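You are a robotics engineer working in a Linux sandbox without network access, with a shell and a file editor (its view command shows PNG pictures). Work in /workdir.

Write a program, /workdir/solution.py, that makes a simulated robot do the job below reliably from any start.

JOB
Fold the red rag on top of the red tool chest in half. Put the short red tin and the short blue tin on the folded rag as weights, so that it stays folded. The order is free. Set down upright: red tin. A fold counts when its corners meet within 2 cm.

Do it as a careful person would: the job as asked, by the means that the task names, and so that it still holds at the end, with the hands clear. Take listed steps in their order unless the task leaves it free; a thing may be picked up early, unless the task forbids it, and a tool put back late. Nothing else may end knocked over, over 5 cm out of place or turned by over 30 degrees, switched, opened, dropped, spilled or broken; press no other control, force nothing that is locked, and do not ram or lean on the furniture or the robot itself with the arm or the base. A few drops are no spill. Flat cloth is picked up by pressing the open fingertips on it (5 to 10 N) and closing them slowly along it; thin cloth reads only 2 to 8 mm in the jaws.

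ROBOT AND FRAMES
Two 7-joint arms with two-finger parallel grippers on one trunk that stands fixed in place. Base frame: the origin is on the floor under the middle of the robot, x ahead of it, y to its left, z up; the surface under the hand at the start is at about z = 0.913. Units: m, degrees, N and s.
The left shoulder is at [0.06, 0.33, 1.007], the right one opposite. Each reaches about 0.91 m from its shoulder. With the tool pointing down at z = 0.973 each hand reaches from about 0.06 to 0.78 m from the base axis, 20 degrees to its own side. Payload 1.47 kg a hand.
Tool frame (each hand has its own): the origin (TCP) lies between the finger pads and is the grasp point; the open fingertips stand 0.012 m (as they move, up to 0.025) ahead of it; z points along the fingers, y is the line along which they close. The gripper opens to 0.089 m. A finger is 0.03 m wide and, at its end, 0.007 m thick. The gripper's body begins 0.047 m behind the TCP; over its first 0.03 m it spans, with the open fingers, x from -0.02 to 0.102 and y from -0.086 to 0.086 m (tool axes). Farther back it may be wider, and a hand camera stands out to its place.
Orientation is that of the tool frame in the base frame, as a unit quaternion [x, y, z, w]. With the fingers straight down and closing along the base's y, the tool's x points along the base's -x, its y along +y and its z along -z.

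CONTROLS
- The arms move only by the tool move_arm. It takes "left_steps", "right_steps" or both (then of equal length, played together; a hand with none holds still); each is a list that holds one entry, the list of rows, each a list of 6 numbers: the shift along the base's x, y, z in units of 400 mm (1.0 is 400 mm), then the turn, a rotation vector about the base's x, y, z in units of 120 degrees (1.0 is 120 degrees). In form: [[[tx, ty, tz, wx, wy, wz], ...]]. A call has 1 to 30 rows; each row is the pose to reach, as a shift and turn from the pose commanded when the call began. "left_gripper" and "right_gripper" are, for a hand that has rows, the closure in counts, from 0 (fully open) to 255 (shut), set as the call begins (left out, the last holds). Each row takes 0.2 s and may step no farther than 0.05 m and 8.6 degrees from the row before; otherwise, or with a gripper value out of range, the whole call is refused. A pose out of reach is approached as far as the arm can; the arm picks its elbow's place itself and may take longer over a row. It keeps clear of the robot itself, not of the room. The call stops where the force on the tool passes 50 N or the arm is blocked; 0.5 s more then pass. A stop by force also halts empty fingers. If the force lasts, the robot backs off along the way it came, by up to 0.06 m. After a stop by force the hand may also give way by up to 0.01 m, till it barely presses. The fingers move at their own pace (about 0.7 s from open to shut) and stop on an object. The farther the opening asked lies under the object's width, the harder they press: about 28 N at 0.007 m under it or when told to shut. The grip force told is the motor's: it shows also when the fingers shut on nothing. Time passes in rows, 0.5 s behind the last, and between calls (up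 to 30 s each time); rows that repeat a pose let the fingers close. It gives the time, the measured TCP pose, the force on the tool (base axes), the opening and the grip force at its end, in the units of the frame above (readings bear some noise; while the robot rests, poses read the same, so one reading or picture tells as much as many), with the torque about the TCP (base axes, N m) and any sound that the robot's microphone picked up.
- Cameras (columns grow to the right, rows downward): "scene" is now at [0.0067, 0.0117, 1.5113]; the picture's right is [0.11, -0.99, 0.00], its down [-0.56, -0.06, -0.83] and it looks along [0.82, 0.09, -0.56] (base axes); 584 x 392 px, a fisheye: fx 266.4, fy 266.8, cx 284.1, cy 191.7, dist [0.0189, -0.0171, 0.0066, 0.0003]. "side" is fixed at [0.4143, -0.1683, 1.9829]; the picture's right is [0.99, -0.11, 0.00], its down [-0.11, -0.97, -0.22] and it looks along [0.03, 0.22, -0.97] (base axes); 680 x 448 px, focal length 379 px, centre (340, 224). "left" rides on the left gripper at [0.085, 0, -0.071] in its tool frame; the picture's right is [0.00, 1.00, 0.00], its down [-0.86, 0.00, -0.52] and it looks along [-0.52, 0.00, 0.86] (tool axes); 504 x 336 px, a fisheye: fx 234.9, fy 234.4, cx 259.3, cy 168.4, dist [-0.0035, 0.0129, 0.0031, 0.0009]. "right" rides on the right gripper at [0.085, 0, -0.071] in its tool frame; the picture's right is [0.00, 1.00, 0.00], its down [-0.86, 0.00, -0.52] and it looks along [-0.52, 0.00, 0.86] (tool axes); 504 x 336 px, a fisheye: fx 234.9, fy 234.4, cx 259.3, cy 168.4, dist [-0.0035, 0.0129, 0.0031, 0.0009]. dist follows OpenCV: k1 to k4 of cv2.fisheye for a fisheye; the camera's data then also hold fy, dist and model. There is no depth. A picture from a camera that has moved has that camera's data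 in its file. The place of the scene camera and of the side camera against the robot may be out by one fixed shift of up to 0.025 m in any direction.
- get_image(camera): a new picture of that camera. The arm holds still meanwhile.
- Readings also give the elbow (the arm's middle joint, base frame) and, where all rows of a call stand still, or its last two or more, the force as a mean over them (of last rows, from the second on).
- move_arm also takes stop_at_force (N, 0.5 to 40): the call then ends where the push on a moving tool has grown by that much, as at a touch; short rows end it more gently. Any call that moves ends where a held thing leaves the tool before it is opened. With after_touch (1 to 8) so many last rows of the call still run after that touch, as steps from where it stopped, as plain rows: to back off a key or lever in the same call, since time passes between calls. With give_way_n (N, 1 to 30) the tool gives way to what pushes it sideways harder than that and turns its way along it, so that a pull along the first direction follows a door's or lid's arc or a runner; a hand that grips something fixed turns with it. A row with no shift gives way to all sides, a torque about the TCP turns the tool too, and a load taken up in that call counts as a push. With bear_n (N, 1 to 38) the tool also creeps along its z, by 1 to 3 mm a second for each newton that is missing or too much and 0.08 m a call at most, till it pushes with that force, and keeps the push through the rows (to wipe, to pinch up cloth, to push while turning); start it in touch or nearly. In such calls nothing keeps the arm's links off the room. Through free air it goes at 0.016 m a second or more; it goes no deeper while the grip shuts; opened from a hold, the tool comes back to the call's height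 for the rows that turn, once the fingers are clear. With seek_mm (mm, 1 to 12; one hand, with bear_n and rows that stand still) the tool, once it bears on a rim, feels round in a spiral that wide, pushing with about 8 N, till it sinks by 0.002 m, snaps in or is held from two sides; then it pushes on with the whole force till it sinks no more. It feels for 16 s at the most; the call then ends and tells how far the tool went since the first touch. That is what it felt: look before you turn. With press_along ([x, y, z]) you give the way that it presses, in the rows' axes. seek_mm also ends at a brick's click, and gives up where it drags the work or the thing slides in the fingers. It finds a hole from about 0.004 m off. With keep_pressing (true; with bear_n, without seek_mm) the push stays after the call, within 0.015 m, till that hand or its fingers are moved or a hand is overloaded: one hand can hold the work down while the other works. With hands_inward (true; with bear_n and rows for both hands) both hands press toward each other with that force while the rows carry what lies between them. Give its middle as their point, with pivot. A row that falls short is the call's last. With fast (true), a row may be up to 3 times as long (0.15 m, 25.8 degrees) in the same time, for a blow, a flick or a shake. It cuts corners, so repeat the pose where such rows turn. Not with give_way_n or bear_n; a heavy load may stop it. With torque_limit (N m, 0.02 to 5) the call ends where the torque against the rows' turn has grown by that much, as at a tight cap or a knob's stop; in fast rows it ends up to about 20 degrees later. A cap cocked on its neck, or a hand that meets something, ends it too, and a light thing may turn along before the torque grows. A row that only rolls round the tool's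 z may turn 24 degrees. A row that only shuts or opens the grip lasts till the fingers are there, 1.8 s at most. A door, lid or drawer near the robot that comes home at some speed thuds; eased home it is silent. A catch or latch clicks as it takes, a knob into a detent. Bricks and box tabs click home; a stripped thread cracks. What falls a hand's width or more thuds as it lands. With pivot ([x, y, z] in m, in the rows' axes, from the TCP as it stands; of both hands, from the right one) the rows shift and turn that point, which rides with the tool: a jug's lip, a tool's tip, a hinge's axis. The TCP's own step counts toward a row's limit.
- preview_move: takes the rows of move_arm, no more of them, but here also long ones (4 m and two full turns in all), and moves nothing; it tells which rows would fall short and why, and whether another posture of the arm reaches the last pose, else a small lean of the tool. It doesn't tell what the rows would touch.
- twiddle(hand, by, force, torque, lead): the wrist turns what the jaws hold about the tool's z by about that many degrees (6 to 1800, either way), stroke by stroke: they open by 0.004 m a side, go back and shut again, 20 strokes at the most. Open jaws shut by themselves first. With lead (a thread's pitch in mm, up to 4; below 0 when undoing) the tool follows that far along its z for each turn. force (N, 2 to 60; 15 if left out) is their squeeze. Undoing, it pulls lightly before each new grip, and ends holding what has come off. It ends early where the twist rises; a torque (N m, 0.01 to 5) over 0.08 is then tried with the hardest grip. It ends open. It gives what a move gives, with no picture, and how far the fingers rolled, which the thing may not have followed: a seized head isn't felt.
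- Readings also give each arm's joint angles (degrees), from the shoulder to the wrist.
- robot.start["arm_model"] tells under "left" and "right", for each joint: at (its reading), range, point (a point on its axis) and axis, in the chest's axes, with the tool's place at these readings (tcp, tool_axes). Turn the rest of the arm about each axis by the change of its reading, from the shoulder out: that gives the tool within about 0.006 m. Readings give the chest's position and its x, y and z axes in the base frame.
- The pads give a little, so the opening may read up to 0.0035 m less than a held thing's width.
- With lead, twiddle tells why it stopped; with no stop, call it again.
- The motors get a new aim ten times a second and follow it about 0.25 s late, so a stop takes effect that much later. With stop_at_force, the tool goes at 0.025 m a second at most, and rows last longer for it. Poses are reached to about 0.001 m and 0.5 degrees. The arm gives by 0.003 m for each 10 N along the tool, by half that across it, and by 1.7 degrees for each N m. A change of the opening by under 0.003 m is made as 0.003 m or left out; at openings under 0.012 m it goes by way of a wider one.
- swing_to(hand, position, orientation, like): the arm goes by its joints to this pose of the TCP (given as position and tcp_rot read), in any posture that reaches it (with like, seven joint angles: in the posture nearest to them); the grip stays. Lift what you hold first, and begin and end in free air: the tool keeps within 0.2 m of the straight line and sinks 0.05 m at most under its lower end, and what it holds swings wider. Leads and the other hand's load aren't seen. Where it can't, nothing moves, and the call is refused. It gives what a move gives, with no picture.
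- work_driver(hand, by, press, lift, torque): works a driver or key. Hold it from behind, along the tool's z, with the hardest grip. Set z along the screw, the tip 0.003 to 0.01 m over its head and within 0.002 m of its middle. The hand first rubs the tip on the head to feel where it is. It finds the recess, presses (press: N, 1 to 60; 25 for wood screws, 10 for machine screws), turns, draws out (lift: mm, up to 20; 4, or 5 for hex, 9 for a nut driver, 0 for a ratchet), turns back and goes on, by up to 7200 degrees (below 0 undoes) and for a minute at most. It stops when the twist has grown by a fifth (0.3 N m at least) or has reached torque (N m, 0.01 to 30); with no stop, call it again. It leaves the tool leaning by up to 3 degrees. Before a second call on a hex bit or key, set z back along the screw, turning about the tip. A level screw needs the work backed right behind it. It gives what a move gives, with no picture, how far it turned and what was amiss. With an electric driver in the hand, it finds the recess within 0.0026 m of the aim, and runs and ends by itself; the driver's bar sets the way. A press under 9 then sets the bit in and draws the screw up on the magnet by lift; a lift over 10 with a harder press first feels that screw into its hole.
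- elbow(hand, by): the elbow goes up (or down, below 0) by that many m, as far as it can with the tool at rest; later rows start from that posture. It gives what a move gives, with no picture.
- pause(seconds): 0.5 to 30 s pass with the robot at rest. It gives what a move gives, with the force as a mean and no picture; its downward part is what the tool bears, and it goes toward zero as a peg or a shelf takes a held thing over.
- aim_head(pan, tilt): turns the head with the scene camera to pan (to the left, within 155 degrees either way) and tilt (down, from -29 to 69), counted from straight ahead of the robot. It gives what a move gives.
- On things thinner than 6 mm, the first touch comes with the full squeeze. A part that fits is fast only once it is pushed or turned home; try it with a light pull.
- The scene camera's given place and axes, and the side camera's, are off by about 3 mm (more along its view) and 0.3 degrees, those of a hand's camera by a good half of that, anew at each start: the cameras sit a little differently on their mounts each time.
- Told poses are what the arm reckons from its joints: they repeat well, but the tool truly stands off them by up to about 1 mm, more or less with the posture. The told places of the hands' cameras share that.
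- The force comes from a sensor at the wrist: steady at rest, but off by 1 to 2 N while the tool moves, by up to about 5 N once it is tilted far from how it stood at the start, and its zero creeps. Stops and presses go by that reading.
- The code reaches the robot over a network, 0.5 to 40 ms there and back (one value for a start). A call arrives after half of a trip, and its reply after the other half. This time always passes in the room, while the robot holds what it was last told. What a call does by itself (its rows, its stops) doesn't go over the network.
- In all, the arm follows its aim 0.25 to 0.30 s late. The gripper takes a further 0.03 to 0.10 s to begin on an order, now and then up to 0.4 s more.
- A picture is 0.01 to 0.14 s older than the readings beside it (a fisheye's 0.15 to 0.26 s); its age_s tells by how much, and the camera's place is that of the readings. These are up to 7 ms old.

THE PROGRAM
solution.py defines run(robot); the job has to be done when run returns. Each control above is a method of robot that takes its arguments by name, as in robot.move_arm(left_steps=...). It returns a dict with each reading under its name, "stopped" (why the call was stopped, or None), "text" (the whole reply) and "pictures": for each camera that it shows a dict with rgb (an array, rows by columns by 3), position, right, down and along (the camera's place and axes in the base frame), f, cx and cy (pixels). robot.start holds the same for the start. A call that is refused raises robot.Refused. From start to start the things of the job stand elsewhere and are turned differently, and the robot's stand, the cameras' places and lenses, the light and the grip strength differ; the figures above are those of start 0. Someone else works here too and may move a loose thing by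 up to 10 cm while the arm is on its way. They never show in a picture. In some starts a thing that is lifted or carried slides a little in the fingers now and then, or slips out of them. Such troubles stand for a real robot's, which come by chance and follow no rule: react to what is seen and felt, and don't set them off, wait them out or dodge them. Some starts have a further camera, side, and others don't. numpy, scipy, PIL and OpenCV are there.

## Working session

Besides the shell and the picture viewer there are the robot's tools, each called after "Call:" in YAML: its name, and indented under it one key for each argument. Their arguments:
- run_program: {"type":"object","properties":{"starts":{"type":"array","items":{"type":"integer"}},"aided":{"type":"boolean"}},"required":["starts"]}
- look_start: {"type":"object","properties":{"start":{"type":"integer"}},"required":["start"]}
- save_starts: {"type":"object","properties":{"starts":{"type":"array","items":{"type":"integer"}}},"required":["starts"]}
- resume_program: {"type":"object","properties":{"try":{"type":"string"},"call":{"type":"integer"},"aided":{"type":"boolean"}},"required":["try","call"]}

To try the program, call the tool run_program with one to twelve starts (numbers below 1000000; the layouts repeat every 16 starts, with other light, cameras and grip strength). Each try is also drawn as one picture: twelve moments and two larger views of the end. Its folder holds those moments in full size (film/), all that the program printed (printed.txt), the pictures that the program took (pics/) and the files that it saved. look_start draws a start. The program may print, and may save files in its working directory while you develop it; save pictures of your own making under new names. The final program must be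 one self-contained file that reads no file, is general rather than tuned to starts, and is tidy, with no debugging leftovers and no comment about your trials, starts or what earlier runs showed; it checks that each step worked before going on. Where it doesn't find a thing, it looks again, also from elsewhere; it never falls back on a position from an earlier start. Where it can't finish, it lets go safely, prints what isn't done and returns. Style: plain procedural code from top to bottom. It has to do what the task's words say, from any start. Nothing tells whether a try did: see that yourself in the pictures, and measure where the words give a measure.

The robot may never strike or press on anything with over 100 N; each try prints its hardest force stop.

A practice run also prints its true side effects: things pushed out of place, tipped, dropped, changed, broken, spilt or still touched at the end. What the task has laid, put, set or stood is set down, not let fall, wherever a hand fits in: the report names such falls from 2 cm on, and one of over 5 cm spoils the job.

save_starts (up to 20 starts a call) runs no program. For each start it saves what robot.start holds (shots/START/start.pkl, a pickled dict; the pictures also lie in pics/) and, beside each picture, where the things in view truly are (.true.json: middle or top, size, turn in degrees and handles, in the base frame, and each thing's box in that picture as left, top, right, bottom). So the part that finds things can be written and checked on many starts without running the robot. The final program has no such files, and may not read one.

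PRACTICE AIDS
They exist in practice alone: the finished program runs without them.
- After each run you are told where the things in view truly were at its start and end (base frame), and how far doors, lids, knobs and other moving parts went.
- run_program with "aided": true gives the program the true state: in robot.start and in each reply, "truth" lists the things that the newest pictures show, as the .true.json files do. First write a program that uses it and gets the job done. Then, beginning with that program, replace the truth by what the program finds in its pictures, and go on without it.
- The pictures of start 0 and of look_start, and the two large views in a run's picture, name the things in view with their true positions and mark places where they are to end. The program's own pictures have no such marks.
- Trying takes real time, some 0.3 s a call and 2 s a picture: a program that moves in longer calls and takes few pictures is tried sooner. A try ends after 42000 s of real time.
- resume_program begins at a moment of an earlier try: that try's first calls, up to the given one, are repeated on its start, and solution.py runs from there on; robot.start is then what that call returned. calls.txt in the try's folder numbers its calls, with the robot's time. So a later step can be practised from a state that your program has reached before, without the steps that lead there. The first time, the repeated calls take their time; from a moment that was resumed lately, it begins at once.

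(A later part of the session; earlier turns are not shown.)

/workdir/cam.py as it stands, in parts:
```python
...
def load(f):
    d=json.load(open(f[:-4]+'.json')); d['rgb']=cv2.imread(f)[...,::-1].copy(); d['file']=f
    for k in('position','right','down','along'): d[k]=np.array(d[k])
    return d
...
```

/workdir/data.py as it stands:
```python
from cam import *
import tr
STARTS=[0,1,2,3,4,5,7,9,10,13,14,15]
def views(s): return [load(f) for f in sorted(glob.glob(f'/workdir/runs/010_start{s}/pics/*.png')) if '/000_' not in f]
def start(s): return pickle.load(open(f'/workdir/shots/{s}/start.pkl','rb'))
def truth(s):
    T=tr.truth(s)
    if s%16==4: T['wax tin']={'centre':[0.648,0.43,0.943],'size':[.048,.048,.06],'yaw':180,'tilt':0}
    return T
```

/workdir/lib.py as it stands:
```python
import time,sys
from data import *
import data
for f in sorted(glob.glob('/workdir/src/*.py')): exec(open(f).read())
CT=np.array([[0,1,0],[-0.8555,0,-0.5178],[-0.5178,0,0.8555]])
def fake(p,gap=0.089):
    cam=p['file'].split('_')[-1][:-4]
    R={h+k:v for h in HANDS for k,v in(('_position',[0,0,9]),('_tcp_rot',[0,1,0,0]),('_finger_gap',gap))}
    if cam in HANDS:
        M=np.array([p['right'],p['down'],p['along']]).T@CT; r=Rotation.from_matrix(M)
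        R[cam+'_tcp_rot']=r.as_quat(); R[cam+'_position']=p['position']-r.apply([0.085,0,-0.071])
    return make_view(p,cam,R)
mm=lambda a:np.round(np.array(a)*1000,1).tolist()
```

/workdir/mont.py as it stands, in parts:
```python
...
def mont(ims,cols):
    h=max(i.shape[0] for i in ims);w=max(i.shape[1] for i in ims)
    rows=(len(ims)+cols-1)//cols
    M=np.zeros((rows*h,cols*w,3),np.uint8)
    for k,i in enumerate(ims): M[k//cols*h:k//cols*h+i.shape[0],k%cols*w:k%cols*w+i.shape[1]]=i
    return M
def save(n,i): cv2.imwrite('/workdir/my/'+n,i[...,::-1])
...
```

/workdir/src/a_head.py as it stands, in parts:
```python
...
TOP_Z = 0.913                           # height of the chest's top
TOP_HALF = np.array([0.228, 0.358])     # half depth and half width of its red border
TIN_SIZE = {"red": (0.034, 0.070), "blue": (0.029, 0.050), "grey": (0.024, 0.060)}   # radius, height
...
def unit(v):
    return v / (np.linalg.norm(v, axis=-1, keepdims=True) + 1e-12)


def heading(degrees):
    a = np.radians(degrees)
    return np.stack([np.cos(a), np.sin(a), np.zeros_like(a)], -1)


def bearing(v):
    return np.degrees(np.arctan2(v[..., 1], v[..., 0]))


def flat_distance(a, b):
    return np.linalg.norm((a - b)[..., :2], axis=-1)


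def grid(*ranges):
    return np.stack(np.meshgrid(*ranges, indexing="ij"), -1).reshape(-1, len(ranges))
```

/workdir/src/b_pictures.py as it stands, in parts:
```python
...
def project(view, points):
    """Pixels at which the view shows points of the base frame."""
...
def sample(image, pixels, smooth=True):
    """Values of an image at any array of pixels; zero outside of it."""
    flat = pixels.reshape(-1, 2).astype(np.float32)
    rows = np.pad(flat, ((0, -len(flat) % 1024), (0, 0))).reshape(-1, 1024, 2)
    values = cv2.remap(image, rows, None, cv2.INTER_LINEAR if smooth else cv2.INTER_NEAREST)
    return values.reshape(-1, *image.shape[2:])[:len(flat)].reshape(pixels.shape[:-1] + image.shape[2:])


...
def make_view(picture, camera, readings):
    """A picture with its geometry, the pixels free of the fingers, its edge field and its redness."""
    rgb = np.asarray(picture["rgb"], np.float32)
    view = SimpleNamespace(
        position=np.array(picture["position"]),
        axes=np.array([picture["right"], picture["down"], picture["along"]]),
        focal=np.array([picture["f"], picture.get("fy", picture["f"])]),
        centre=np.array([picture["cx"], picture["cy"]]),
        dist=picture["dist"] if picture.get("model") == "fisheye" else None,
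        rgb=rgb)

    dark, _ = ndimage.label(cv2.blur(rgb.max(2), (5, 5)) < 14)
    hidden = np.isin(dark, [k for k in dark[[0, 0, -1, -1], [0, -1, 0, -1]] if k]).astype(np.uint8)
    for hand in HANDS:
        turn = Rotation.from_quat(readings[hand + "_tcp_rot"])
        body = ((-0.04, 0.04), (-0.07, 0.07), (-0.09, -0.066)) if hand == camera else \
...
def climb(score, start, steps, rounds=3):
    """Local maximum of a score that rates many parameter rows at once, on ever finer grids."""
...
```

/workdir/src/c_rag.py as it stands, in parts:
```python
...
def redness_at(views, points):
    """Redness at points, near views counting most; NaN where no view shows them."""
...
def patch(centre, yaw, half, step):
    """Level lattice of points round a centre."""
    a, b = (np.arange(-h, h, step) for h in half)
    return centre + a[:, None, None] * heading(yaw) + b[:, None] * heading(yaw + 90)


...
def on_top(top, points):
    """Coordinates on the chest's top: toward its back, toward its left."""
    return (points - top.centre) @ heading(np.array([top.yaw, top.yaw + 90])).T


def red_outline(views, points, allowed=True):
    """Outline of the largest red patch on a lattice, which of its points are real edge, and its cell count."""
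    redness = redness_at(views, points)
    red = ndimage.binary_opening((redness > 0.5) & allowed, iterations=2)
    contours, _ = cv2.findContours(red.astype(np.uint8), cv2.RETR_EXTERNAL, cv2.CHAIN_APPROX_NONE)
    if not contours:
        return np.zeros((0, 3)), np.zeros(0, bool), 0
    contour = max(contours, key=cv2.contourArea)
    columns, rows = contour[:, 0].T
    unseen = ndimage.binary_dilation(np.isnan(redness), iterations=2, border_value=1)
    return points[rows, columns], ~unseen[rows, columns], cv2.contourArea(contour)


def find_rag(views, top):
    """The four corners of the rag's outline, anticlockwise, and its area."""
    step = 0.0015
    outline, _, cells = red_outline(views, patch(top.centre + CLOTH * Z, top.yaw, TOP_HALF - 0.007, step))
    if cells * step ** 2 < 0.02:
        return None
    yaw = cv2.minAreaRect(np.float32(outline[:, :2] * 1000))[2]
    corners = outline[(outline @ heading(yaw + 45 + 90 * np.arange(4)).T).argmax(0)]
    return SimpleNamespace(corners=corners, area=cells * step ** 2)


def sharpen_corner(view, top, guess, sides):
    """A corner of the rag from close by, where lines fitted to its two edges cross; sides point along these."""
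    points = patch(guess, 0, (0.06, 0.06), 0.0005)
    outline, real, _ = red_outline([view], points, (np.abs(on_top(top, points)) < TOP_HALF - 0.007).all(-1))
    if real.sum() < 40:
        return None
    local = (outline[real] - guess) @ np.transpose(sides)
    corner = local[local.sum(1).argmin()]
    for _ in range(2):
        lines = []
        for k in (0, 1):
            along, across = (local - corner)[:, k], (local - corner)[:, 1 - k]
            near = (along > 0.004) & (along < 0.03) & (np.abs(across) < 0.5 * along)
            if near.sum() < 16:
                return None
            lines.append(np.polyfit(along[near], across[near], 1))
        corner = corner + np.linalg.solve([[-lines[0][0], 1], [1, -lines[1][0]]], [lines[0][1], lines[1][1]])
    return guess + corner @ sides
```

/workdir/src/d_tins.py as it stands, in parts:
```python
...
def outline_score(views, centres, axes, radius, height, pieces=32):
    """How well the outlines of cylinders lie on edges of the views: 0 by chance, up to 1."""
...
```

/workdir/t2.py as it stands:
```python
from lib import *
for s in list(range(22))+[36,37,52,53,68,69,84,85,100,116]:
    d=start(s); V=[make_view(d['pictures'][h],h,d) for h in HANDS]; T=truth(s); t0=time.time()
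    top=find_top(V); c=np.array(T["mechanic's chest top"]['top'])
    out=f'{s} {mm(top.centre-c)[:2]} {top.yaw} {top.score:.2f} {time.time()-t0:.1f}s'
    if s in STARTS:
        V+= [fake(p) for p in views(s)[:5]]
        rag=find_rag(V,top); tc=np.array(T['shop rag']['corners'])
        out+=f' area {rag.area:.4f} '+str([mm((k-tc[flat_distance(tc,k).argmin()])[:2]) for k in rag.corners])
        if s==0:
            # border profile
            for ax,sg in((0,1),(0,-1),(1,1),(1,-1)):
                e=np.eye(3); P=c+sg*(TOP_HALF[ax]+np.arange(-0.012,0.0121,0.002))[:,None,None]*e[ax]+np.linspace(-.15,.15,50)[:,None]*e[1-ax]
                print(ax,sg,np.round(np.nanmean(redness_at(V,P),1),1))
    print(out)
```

```bash
cd /workdir && sed -i 's/\[0.228, 0.358\]/[0.222, 0.352]/' src/a_head.py && sed -i 's/centre=np.array(\[picture\["cx"\], picture\["cy"\]\]),/centre=np.array([picture["cx"], picture["cy"]]) - 0.5,/' src/b_pictures.py && python3 t2.py; cat runs/009_start4/pics/009_left.json; ls runs/009_start4/pics | head -20; cat runs/009_start4/printed.txt runs/009_start68/printed.txt
```

```text
0 1 [0.1 0.2 0.4 0.6 0.8 0.9 0.8 0.6 0.3 0.2 0.1 0.1 0. ]
0 -1 [0.  0.  0.  0.  0.  0.2 0.6 0.8 0.9 0.8 0.8 0.7 0.7]
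1 1 [0.  0.  0.1 0.3 0.5 0.6 0.6 0.4 0.2 0.1 0.1 0.1 0.1]
1 -1 [0.1 0.1 0.1 0.2 0.4 0.7 0.8 0.9 0.8 0.5 0.3 0.2 0.1]
0 [-5.0, -2.0] 0.0 0.56 0.3s area 0.0890 [[-4.5, -4.5], [0.0, -2.5], [0.0, 1.5], [-4.5, -0.5]]
1 [-2.0, 0.0] 0.0 0.42 0.2s area 0.0885 [[-3.0, -2.5], [1.5, -2.0], [3.0, 2.0], [-4.5, 0.0]]
2 [-5.0, 1.0] 0.0 0.56 0.2s area 0.0898 [[-3.0, -1.5], [0.0, -2.5], [0.0, 1.5], [-3.0, 1.0]]
3 [-3.0, 0.0] 0.0 0.56 0.3s area 0.0883 [[-4.0, -4.0], [0.5, -3.5], [2.0, 2.0], [-5.5, 0.0]]
4 [-2.0, -4.0] 0.0 0.54 0.3s area 0.0890 [[-4.5, -2.0], [0.0, -3.0], [3.0, -0.5], [-4.5, -1.0]]
5 [0.0, -2.0] 0.0 0.59 0.3s area 0.0883 [[-2.5, -3.0], [3.5, -4.0], [5.0, 1.5], [-2.5, -0.5]]
6 [-5.0, 2.0] 0.0 0.47 0.3s
7 [-2.0, 0.0] 0.0 0.46 0.4s area 0.0881 [[-4.5, -1.0], [1.5, -2.0], [4.5, 2.0], [-4.5, 0.5]]
8 [-3.0, -2.0] 0.0 0.63 0.3s
9 [-2.0, -3.0] 0.0 0.56 0.3s area 0.0893 [[-1.5, -2.5], [3.0, -0.5], [4.5, 0.5], [-1.5, 0.0]]
10 [-3.0, -1.0] 0.0 0.52 0.3s area 0.0890 [[-4.0, -2.0], [0.5, -3.0], [0.5, 1.0], [-5.5, -0.5]]
11 [-2.0, 0.0] 0.0 0.55 0.3s
12 [-2.0, 0.0] 0.0 0.61 0.3s
13 [-5.0, -2.0] 1.0 0.48 0.3s area 0.0875 [[-3.8, -4.3], [0.9, -4.2], [4.4, 1.5], [-4.8, 1.3]]
14 [-3.0, 1.0] 0.0 0.60 0.3s area 0.0880 [[-8.5, -3.0], [-2.5, -2.5], [2.0, 1.5], [-7.0, -0.5]]
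15 [-2.0, 2.0] 0.0 0.47 0.2s area 0.0880 [[-4.5, -2.0], [0.0, -1.5], [3.0, 2.5], [-6.0, 1.0]]
16 [-2.0, 1.0] 0.0 0.42 0.2s
17 [-2.0, 0.0] 0.0 0.54 0.3s
18 [-2.0, 1.0] 0.0 0.50 0.3s
19 [-3.0, 0.0] 1.0 0.50 0.3s
20 [-2.0, -1.0] 0.0 0.49 0.3s
21 [-3.0, -2.0] 0.0 0.58 0.3s
36 [-5.0, -1.0] 0.0 0.57 0.3s
37 [-3.0, -2.0] 0.0 0.56 0.3s
52 [-2.0, -4.0] 0.0 0.62 0.3s
53 [-3.0, -2.0] 0.0 0.66 0.3s
68 [-2.0, -4.0] 0.0 0.53 0.3s
69 [0.0, -2.0] 0.0 0.48 0.3s
84 [-5.0, -1.0] 0.0 0.57 0.3s
85 [-3.0, -2.0] 0.0 0.56 0.3s
100 [-2.0, 2.0] 0.0 0.56 0.3s
116 [-5.0, -1.0] 0.0 0.61 0.3s
{"position": [0.562, 0.0573, 1.0943], "right": [-0.9437, -0.3305, 0.0061], "down": [-0.2796, 0.8079, 0.5188], "along": [-0.1765, 0.488, -0.8548], "f": 234.9, "cx": 259.3, "cy": 168.4, "fy": 234.4, "dist": [-0.0035, 0.0129, 0.0031, 0.0009], "model": "fisheye", "age_s": 0.219}000_left.json
000_left.png
000_right.json
000_right.png
000_scene.json
000_scene.png
000_side.json
000_side.png
009_left.json
009_left.png
012_left.json
012_left.png
013_right.json
013_right.png
015_left.json
015_left.png
018_left.json
018_left.png
021_right.json
021_right.png
up -144 -1 84 | -140 1 84 moved -2 -6 0.002 0.0024
down -35 -3 13 | -29 0 13 moved 4 -6
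open -27 -3 12 | -19 0 10 moved 4 -6
end -27 -3 12 | -19 0 10 moved 4 -6
later -27 -3 12 | -19 0 10 moved 4 -6
up -142 0 83 | -139 2 84 moved -3 -7 0.0019 0.0026
down -33 -2 13 | -30 0 14 moved 1 -6
end -24 -3 11 | -16 0 11 moved 1 -6
later -24 -3 11 | -16 0 11 moved 1 -6
```

```bash
cd /workdir && python3 - <<'E'
s=open('src/c_rag.py').read()
s=s.replace('''def red_outline(views, points, allowed=True):
    """Outline of the largest red patch on a lattice, which of its points are real edge, and its cell count."""
    redness = redness_at(views, points)
    red = ndimage.binary_opening((redness > 0.5) & allowed, iterations=2)
    contours, _ = cv2.findContours(red.astype(np.uint8), cv2.RETR_EXTERNAL, cv2.CHAIN_APPROX_NONE)
    if not contours:
        return np.zeros((0, 3)), np.zeros(0, bool), 0
    contour = max(contours, key=cv2.contourArea)
    columns, rows = contour[:, 0].T
    unseen = ndimage.binary_dilation(np.isnan(redness), iterations=2, border_value=1)
    return points[rows, columns], ~unseen[rows, columns], cv2.contourArea(contour)
''','''def red_outline(views, centre, yaw, half, step):
    """The edge points in sight and the area of the largest broad red patch in a level rectangle."""
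    points = patch(centre, yaw, half, step)
    redness = redness_at(views, points)
    disc = cv2.getStructuringElement(cv2.MORPH_ELLIPSE, (2 * round(0.005 / step) + 1,) * 2)
    red = cv2.morphologyEx(np.uint8(redness > 0.5), cv2.MORPH_OPEN, disc)
    contours, _ = cv2.findContours(red, cv2.RETR_EXTERNAL, cv2.CHAIN_APPROX_NONE)
    if not contours:
        return np.zeros((0, 3)), 0
    contour = max(contours, key=cv2.contourArea)
    columns, rows = contour[:, 0].T
    unseen = ndimage.binary_dilation(np.isnan(redness), iterations=2, border_value=1)
    return points[rows, columns][~unseen[rows, columns]], cv2.contourArea(contour) * step ** 2
''')
s=s.replace('''    step = 0.0015
    outline, _, cells = red_outline(views, patch(top.centre + CLOTH * Z, top.yaw, TOP_HALF - 0.007, step))
    if cells * step ** 2 < 0.02:''','''    outline, area = red_outline(views, top.centre + CLOTH * Z, top.yaw, TOP_HALF - 0.003, 0.001)
    if area < 0.02 or len(outline) < 100:''')
s=s.replace("area=cells * step ** 2)","area=area)")
s=s.replace('''    points = patch(guess, 0, (0.06, 0.06), 0.0005)
    outline, real, _ = red_outline([view], points, (np.abs(on_top(top, points)) < TOP_HALF - 0.007).all(-1))
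    if real.sum() < 40:
        return None
    local = (outline[real] - guess)''','''    outline, _ = red_outline([view], guess, 0, (0.055, 0.055), 0.0005)
    if len(outline) < 40:
        return None
    local = (outline - guess)''').replace("sharpen_corner(view, top, guess","sharpen_corner(view, guess").replace("along > 0.004","along > 0.005")
open('src/c_rag.py','w').write(s)
E
cat >> src/d_tins.py <<'E'


def fit_tins(views, name, guesses, count):
    """The best few fits of a tin, from guesses (x, y) for standing or (x, y, turn) for lying."""
    radius, height = TIN_SIZE[name]
    lying = guesses.shape[1] == 3
    rest = TOP_Z + (radius if lying else height / 2)

    def axes(rows):
        return heading(rows[:, 3]) if lying else np.tile(Z, (len(rows), 1))

    def score(rows, pieces=32):
        return outline_score(views, rows[:, :3], axes(rows), radius, height, pieces) - ((rows[:, 2] - rest) / 0.03) ** 2

    rows = np.insert(guesses, 2, rest, axis=1)
    coarse = np.concatenate([score(part, 16) for part in np.array_split(rows, len(rows) // 2000 + 1)])
    fits = []
    for _ in range(count):
        seed = rows[coarse.argmax()]
        coarse[flat_distance(rows[:, :3], seed[:3]) < 0.008] = -1
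        best, value = climb(score, seed, [0.002, 0.002, 0.002, 5][:len(seed)])
        fits.append(SimpleNamespace(name=name, radius=radius, height=height, lying=lying, score=value,
                                    centre=np.array([*best[:2], rest]), axis=axes(best[None])[0]))
    return sorted(fits, key=lambda tin: -tin.score)


def tin_surface(tin, levels, pieces):
    """Points and normals on a tin's side, level by level from one end to the other."""
    first = unit(np.cross(tin.axis, Z if tin.lying else X))
    angles = np.arange(pieces)[:, None] * 2 * np.pi / pieces
    normals = first * np.cos(angles) + np.cross(tin.axis, first) * np.sin(angles)
    heights = np.linspace(-0.5, 0.5, levels)[:, None, None] * tin.height
    return tin.centre + heights * tin.axis + tin.radius * normals, normals
E
cat > t3.py <<'E'
from lib import *
ims=[]
for s in STARTS:
    V=[fake(p) for p in views(s)[:9]]; T=truth(s); row=[]
    for k,n in(('red','paste tin'),('blue','tips tin'),('grey','wax tin')):
        c=np.array(T[n]['centre']); ly=T[n]['tilt']>45
        G=grid(c[0]+np.arange(-2,3)*.003,c[1]+np.arange(-2,3)*.003,*([[T[n]['yaw']+90]] if ly else []))
        t=fit_tins(V,k,G,1)[0]
        P,N=tin_surface(t,71,180); tot=np.zeros((71,180,3));W=np.zeros((71,180,1))+1e-9
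        for v in V:
            t1=fit_tins([v],k,np.array([[*t.centre[:2]]+([bearing(t.axis)] if ly else [])]),1)[0]
            if t1.score<0.3: continue
            P,N=tin_surface(t1,71,180)
            q=project(v,P); d=np.linalg.norm(v.position-P,axis=-1); w=(np.clip((unit(v.position-P)*N).sum(-1)-0.15,0,1)/d)**4*sample(v.free,q)
            tot+=w[...,None]*sample(v.rgb,q);W+=w[...,None]
        im=np.uint8(np.clip(tot/W*1.6,0,255))[::-1]; ims.append(np.pad(cv2.resize(im,None,fx=1.6,fy=1.6),((3,3),(3,3),(0,0)),constant_values=255))
        row.append(f'{k} {t.score:.2f} {mm(t.centre-c)[:2]}')
    print(s,*row)
save('a.png',mont(ims,6))
E
python3 t3.py
```

```text
0 red 0.54 [-1.0, -2.5] blue 0.58 [-0.5, -0.5] grey 0.52 [0.0, 0.0]
1 red 0.55 [0.5, 0.0] blue 0.47 [0.0, -1.5] grey 0.51 [0.0, -0.5]
2 red 0.46 [-0.5, -1.0] blue 0.50 [0.0, 0.5] grey 0.41 [-0.5, 1.5]
3 red 0.50 [1.0, -2.5] blue 0.46 [0.0, -4.0] grey 0.41 [0.5, 0.0]
4 red 0.50 [-0.5, -1.0] blue 0.47 [0.0, -2.0] grey 0.39 [-1.0, -0.5]
5 red 0.61 [0.5, 0.0] blue 0.55 [1.0, -0.5] grey 0.53 [0.5, -0.5]
7 red 0.47 [-1.0, -1.0] blue 0.53 [-1.0, -2.0] grey 0.43 [-0.5, 0.0]
9 red 0.60 [-1.0, -0.5] blue 0.55 [-0.5, -0.5] grey 0.52 [0.0, -0.5]
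10 red 0.64 [-0.5, 0.0] blue 0.58 [-0.5, -1.5] grey 0.55 [0.0, 0.5]
13 red 0.49 [1.5, -2.5] blue 0.50 [1.5, -3.5] grey 0.41 [1.0, 0.0]
14 red 0.38 [-2.0, -4.5] blue 0.38 [-3.0, -3.5] grey 0.39 [-5.5, 2.0]
15 red 0.56 [-0.5, 0.0] blue 0.59 [-1.5, -1.0] grey 0.51 [-1.0, -0.5]
```

View /workdir/my/a.png

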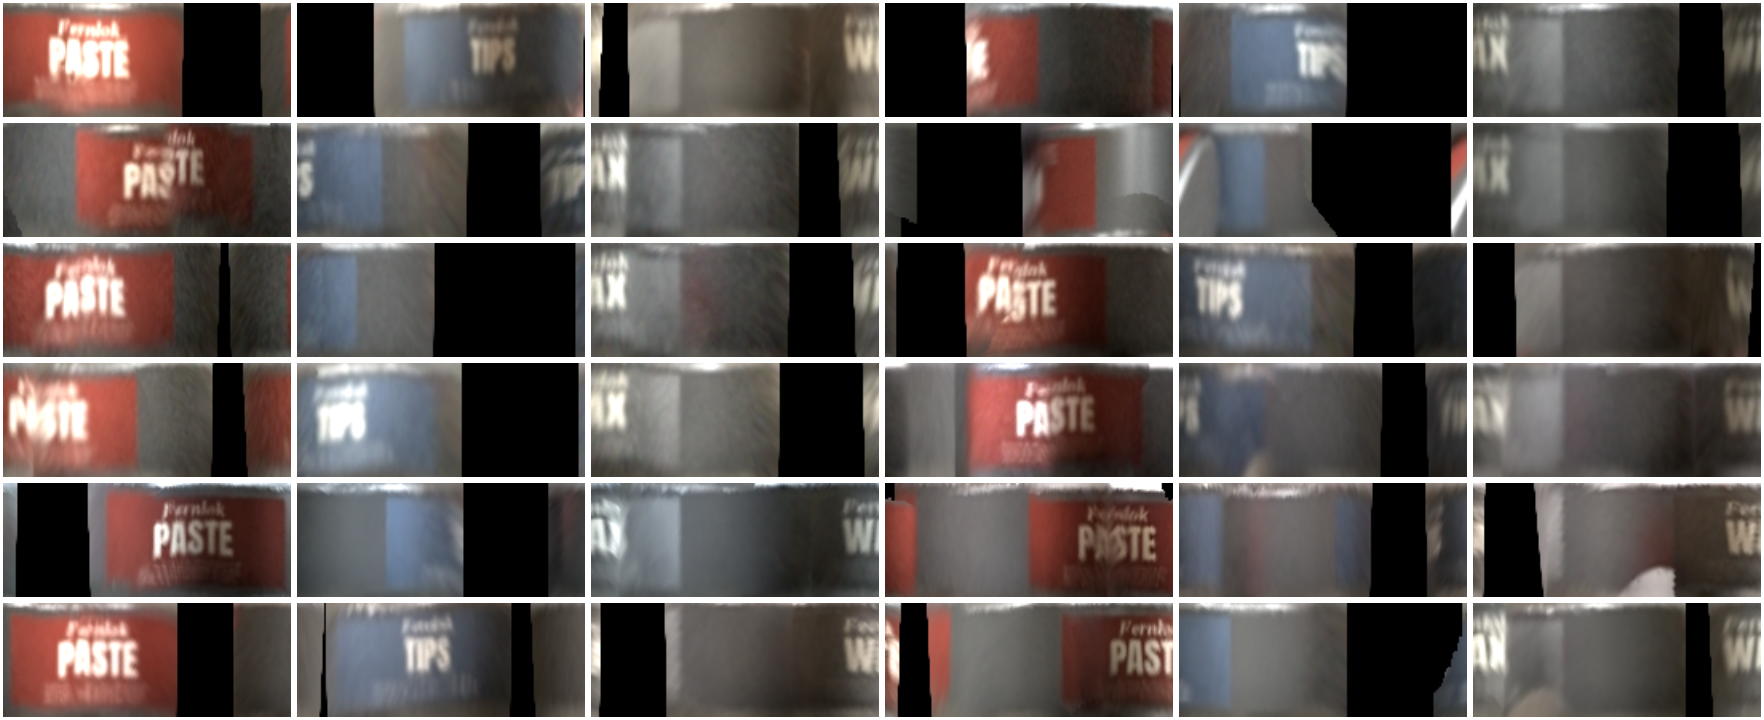

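```bash
cd /workdir && cat > t4.py <<'E'
from lib import *
# mean label, registered by truth yaw
acc=np.zeros((71,180));W=acc+1e-9
for s in STARTS:
    T=truth(s)['paste tin']; c=np.array(T['centre'])
    if T['tilt']>45: continue
    for p in views(s)[:9]:
        v=fake(p); t=fit_tins([v],'red',grid(c[0]+np.arange(-2,3)*.003,c[1]+np.arange(-2,3)*.003),1)[0]
        el=np.degrees(np.arcsin(unit(v.position-c)[2]))
        if t.score<0.35 or el>55: continue
        N=heading(T['yaw']-90+np.arange(-180,180,2.)); P=t.centre+np.linspace(-.035,.035,71)[:,None,None]*Z+0.034*N
        q=project(v,P); d=np.linalg.norm(v.position-P,axis=-1); w=(np.clip((unit(v.position-P)*N).sum(-1)-0.3,0,1)/d)**2*sample(v.free,q)
        r=sample(v.rgb,q); acc+=w*r[...,1]/(r[...,0]+1e-3);W+=w
M=acc/W
np.set_printoptions(linewidth=200)
print('z',np.arange(-35,36,2))
for a in(0,25,45,55,80,140): print(a,np.int32(100*(M[::2,90+a//2-2:90+a//2+3].mean(1)+M[::2,90-a//2-2:90-a//2+3].mean(1))/2))
for z in(-22,0,19): print(z,np.int32(100*M[35+z-2:35+z+3,30:151:4].mean(0)))
save('a.png',cv2.resize(np.uint8(np.clip(M[::-1]*230,0,255)),None,fx=4,fy=4)[...,None].repeat(3,2))
E
python3 t4.py
```

```text
z [-35 -33 -31 -29 -27 -25 -23 -21 -19 -17 -15 -13 -11  -9  -7  -5  -3  -1   1   3   5   7   9  11  13  15  17  19  21  23  25  27  29  31  33  35]
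0 [91 87 79 70 62 60 60 61 61 60 58 60 67 78 87 88 87 86 86 88 89 89 88 81 69 67 73 75 68 56 55 65 80 91 97 98]
25 [91 86 78 69 62 59 59 59 59 58 57 57 61 72 81 85 86 85 85 85 86 87 86 78 66 65 70 71 66 59 58 66 80 91 96 97]
45 [90 84 75 65 60 59 59 59 58 57 56 58 67 77 80 80 80 82 83 82 81 82 82 73 60 52 48 46 46 48 55 67 80 90 95 97]
55 [90 83 74 64 58 56 56 57 57 56 54 51 50 51 50 50 50 50 49 49 49 49 48 47 45 45 45 44 45 48 54 66 79 90 95 96]
80 [89 84 76 64 54 49 46 45 45 46 46 45 45 45 45 45 45 45 45 45 45 44 45 45 45 44 45 45 45 48 53 65 79 89 95 97]
140 [92 93 95 95 95 94 94 95 95 94 94 94 94 94 94 94 94 95 94 94 94 95 94 94 94 94 94 94 93 93 94 94 94 94 95 97]
-22 [94 84 49 47 48 46 48 60 60 60 62 61 62 61 61 61 60 58 58 55 56 56 52 45 44 45 45 45 46 75 93]
0 [95 85 48 46 46 46 46 46 47 83 90 80 93 92 72 87 85 70 84 79 85 61 43 43 43 44 44 44 45 74 95]
19 [95 85 48 45 46 45 46 46 46 47 52 75 65 73 70 75 74 72 70 76 47 43 43 43 44 44 44 45 45 76 95]
```

View /workdir/my/a.png

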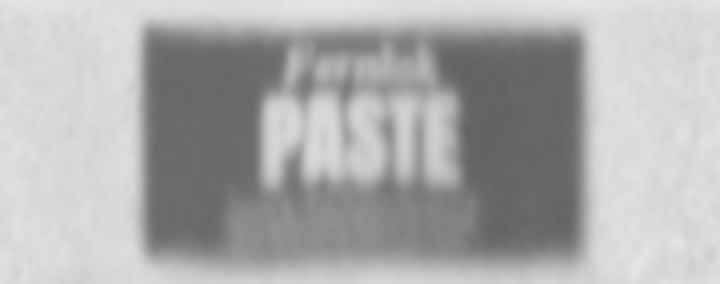

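```bash
cd /workdir && python3 - <<'E'
s=open('src/d_tins.py').read()
s=s[:s.index('def tin_surface')]+'''def tin_surface(tin, levels, pieces):
    """Points and normals on a tin's side, level by level from its foot to its lid."""
    first = unit(np.cross(tin.axis, Z if tin.lying else X))
    angles = np.arange(pieces)[:, None] * 2 * np.pi / pieces
    normals = first * np.cos(angles) + np.cross(tin.axis, first) * np.sin(angles)
    heights = np.linspace(-0.5, 0.5, levels)[:, None, None] * tin.height
    return tin.centre + heights * tin.axis + tin.radius * normals, normals


def unroll(view, tin):
    """Colours of a tin's side, and how squarely the view shows each point."""
    points, normals = tin_surface(tin, 71, 120)
    pixels = project(view, points)
    facing = (unit(view.position - points) * normals).sum(-1)
    return sample(view.rgb, pixels) + 5, np.clip(facing - 0.25, 0, 1) * sample(view.free, pixels)


def label_shares(views, tin):
    """Shares of red and of blue on the side of a tin, as far as it is in sight."""
    rgb, weight = (np.array(part)[:, 10:-10] for part in zip(*[unroll(view, tin) for view in views]))
    r, g, b = np.moveaxis(rgb, -1, 0)
    shades = {"red": r > 1.6 * g, "blue": (b > 1.25 * r) & (b > 1.1 * g)}
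    return {name: (weight * shade).sum() / (weight.sum() + 1e-9) for name, shade in shades.items()}


def lid_evidence(view, tin):
    """Above 0 where the red label reads the right way up along the tin's axis, below 0 where upside down."""
    rgb, weight = unroll(view, tin)
    if weight.sum() < 100:
        return 0
    weight /= weight.sum()
    paleness = np.clip(rgb[..., 1] / rgb[..., 0], 0, 1)
    paleness -= (weight * paleness).sum()
    heights, angles = np.linspace(-0.5, 0.5, 71)[:, None], np.abs(np.arange(-180, 180, 3))
    label = np.ones_like(weight)
    for low, high, half_angle, value in RED_LABEL:
        label[(heights > low) & (heights < high) & (angles < half_angle)] = value
    label = ndimage.gaussian_filter(label, 1.2)

    def best_match(pattern):
        trials = np.array([np.roll(pattern, shift, (0, 1)) for shift in grid(range(-5, 6), range(120))])
        trials -= (weight * trials).sum((1, 2), keepdims=True)
        spread = np.sqrt((weight * trials ** 2).sum((1, 2)) * (weight * paleness ** 2).sum())
        return ((weight * trials * paleness).sum((1, 2)) / (spread + 0.01)).max()

    return best_match(label) - best_match(label[::-1])


def refit_tin(views, tin):
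    """The best fit close to where a tin was last seen, with its lid end kept."""
    near = np.arange(-0.012, 0.0121, 0.003)
    turns = [bearing(tin.axis) + np.array([-10, 0, 10])] if tin.lying else []
    fit = fit_tins(views, tin.name, grid(tin.centre[0] + near, tin.centre[1] + near, *turns), 2)[0]
    fit.axis = fit.axis * np.sign(fit.axis @ tin.axis)
    return fit


def find_tins(views, top):
    """Search the whole top for the tins: standing first, and lying for those that were not found so."""
    spots = patch(top.centre, top.yaw, TOP_HALF - 0.005, 0.005)[..., :2].reshape(-1, 2)
    turned = np.array([[*spot, turn] for spot in spots for turn in range(0, 180, 15)])
    tins = {}
    for guesses in (spots, turned):
        fits = [tin for name in TIN_SIZE if name not in tins for tin in fit_tins(views, name, guesses, 6)]
        for tin in fits:
            tin.shares = label_shares(views, tin)
        for tin in sorted(fits, key=lambda tin: -tin.score):
            apart = all(flat_distance(tin.centre, other.centre) > 0.045 for other in tins.values())
            if tin.name not in tins and apart and tin.score > 0.33:
                tins[tin.name] = tin
    return tins
'''
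open('src/d_tins.py','w').write(s)
s=open('src/a_head.py').read()
s=s.replace('CLOTH =','''RED_LABEL = ((-0.41, 0.41, 110, 0.0), (-0.37, -0.17, 62, 0.3),       # field and lines of print: from, to (in
             (-0.14, 0.19, 50, 0.85), (0.21, 0.34, 38, 0.55))        # tin heights), half angle, paleness
CLOTH =''')
open('src/a_head.py','w').write(s)
E
cat > t5.py <<'E'
from lib import *
for s in STARTS+['3b']:
    T=truth(3 if s=='3b' else s)['paste tin']; c=np.array(T['centre']); ly=T['tilt']>45
    t=SimpleNamespace(name='red',centre=c,axis=heading(T['yaw']-90) if ly else Z,lying=ly)
    out=[]
    for p in (views(s)[:9] if s!='3b' else [load(f) for f in sorted(glob.glob('runs/003_start3/pics/*left.png'))]):
        v=fake(p); f=refit_tin([v],t)
        out.append(f'{f.score:.2f}:{lid_evidence(v,f):+.2f}')
    print(s,*out)
E
python3 t5.py > /tmp/o5 &
cat > t6.py <<'E'
from lib import *
for s in STARTS:
    V=[fake(p) for p in views(s)[:5]]; T=truth(s); top=SimpleNamespace(centre=np.array(T["mechanic's chest top"]['top']),yaw=0.)
    spots = patch(top.centre, top.yaw, TOP_HALF - 0.005, 0.005)[..., :2].reshape(-1, 2)
    turned = np.array([[*spot, turn] for spot in spots for turn in range(0, 180, 15)])
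    for G in [spots]+([turned] if s in(3,14) else []):
      out=[];t0=time.time()
      for k,n in(('red','paste tin'),('blue','tips tin'),('grey','wax tin')):
        F=fit_tins(V,k,G,6); tc=np.array(T[n]['centre'])
        d=lambda t:'%.2f r%.2f b%.2f'%(t.score,*label_shares(V,t).values())
        a=[t for t in F if flat_distance(t.centre,tc)<0.008]; b=[t for t in F if flat_distance(t.centre,tc)>0.008]
        out.append(f"{k} {d(a[0]) if a else '-'} / {d(b[0]) if b else '-'}")
      print(s,G.shape[1],' | '.join(out),round(time.time()-t0))
E
python3 t6.py; wait; cat /tmp/o5
```

```text
0 2 red 0.57 r0.49 b0.00 / 0.26 r0.00 b0.00 | blue 0.59 r0.00 b0.00 / 0.30 r0.00 b0.00 | grey 0.52 r0.00 b0.00 / 0.34 r0.00 b0.00 2
1 2 red 0.61 r0.70 b0.00 / 0.27 r0.02 b0.00 | blue 0.46 r0.00 b0.52 / 0.29 r0.00 b0.00 | grey 0.53 r0.00 b0.00 / 0.30 r0.00 b0.00 2
2 2 red 0.48 r0.50 b0.00 / 0.24 r0.00 b0.00 | blue 0.52 r0.00 b0.42 / 0.27 r0.00 b0.00 | grey 0.45 r0.00 b0.00 / 0.28 r0.00 b0.00 2
3 2 red - / 0.27 r0.01 b0.00 | blue 0.47 r0.00 b0.45 / 0.33 r0.00 b0.00 | grey 0.49 r0.00 b0.00 / 0.32 r0.00 b0.00 2
3 3 red 0.54 r0.24 b0.00 / 0.38 r0.00 b0.00 | blue - / 0.40 r0.00 b0.00 | grey - / 0.35 r0.00 b0.00 19
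4 2 red 0.51 r0.41 b0.00 / 0.26 r0.00 b0.00 | blue 0.46 r0.00 b0.29 / 0.27 r0.00 b0.00 | grey 0.41 r0.00 b0.00 / 0.30 r0.00 b0.00 2
5 2 red 0.62 r0.35 b0.00 / 0.25 r0.00 b0.00 | blue 0.57 r0.00 b0.04 / 0.31 r0.32 b0.00 | grey 0.50 r0.00 b0.00 / 0.30 r0.00 b0.03 2
7 2 red 0.54 r0.55 b0.00 / 0.27 r0.00 b0.00 | blue 0.53 r0.00 b0.34 / 0.28 r0.00 b0.00 | grey 0.43 r0.00 b0.00 / 0.32 r0.00 b0.00 2
9 2 red 0.56 r0.48 b0.00 / 0.26 r0.00 b0.00 | blue 0.53 r0.00 b0.10 / 0.28 r0.00 b0.00 | grey 0.51 r0.00 b0.00 / 0.29 r0.00 b0.00 2
10 2 red 0.64 r0.59 b0.00 / 0.26 r0.00 b0.00 | blue 0.57 r0.00 b0.29 / 0.29 r0.00 b0.00 | grey 0.56 r0.00 b0.00 / 0.31 r0.00 b0.20 2
13 2 red 0.59 r0.16 b0.00 / 0.28 r0.02 b0.00 | blue 0.56 r0.00 b0.00 / 0.30 r0.00 b0.00 | grey 0.53 r0.00 b0.00 / 0.31 r0.00 b0.00 3
14 2 red 0.54 r0.47 b0.00 / 0.27 r0.00 b0.00 | blue 0.57 r0.00 b0.09 / 0.29 r0.00 b0.00 | grey 0.48 r0.00 b0.00 / 0.30 r0.00 b0.00 2
14 3 red - / 0.39 r0.02 b0.00 | blue - / 0.41 r0.00 b0.00 | grey - / 0.35 r0.00 b0.00 20
15 2 red 0.56 r0.00 b0.00 / 0.28 r0.00 b0.00 | blue 0.57 r0.00 b0.10 / 0.32 r0.00 b0.00 | grey 0.57 r0.00 b0.00 / 0.32 r0.00 b0.00 2
0 0.40:+0.09 0.40:+0.13 0.35:+0.05 0.55:+0.14 0.54:+0.12 0.54:+0.08 0.52:+0.13 0.10:+0.00 0.45:+0.04
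1 0.15:+0.00 0.51:+0.01 0.62:+0.00 0.00:+0.00 0.00:+0.00 0.44:-0.00 0.37:-0.00 0.45:-0.00 0.62:+0.00
2 0.45:+0.08 0.44:+0.01 0.42:+0.00 0.00:+0.00 0.46:+0.00 0.59:+0.14 0.53:+0.00 0.62:+0.00 0.45:+0.00
3 0.47:+0.01 0.45:-0.00 0.35:+0.00 0.52:+0.00 0.54:+0.00 0.51:+0.00 0.53:+0.00 0.00:+0.00 0.45:+0.00
4 0.47:+0.07 0.43:+0.13 0.45:+0.11 0.58:+0.00 0.48:+0.02 0.55:+0.00 0.43:+0.08 0.55:+0.00 0.58:+0.00
5 0.32:+0.08 0.51:+0.15 0.62:+0.00 0.00:+0.00 0.00:+0.00 0.56:+0.05 0.55:+0.09 0.55:+0.00 0.48:+0.00
7 0.45:+0.01 0.40:+0.02 0.46:+0.07 0.54:+0.00 0.49:+0.00 0.54:+0.00 0.44:+0.01 0.56:+0.00 0.58:+0.06
9 0.45:+0.08 0.58:+0.00 0.56:+0.00 0.00:+0.00 0.00:+0.00 0.53:+0.09 0.61:+0.00 0.61:+0.01 0.46:+0.00
10 0.26:+0.12 0.56:+0.03 0.68:+0.00 0.00:+0.00 0.00:+0.00 0.63:+0.14 0.58:+0.11 0.54:+0.11 0.59:+0.04
13 0.52:+0.00 0.52:+0.00 0.57:+0.00 0.27:+0.00 0.59:+0.00 0.60:+0.04 0.54:-0.00 0.66:+0.00 0.55:+0.08
14 0.48:+0.09 0.49:+0.12 0.52:+0.06 0.50:+0.00 0.66:+0.00 0.66:+0.00 0.62:+0.00 0.60:+0.00 0.52:+0.00
15 0.31:+0.00 0.49:+0.00 0.60:+0.00 0.08:+0.00 0.34:+0.00 0.44:-0.00 0.54:+0.00 0.66:+0.01 0.66:+0.13
3b 0.38:-0.00 0.50:-0.00 0.54:-0.00 0.52:+0.00 0.50:+0.01 0.17:+0.00 0.13:+0.00 0.15:+0.00
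```

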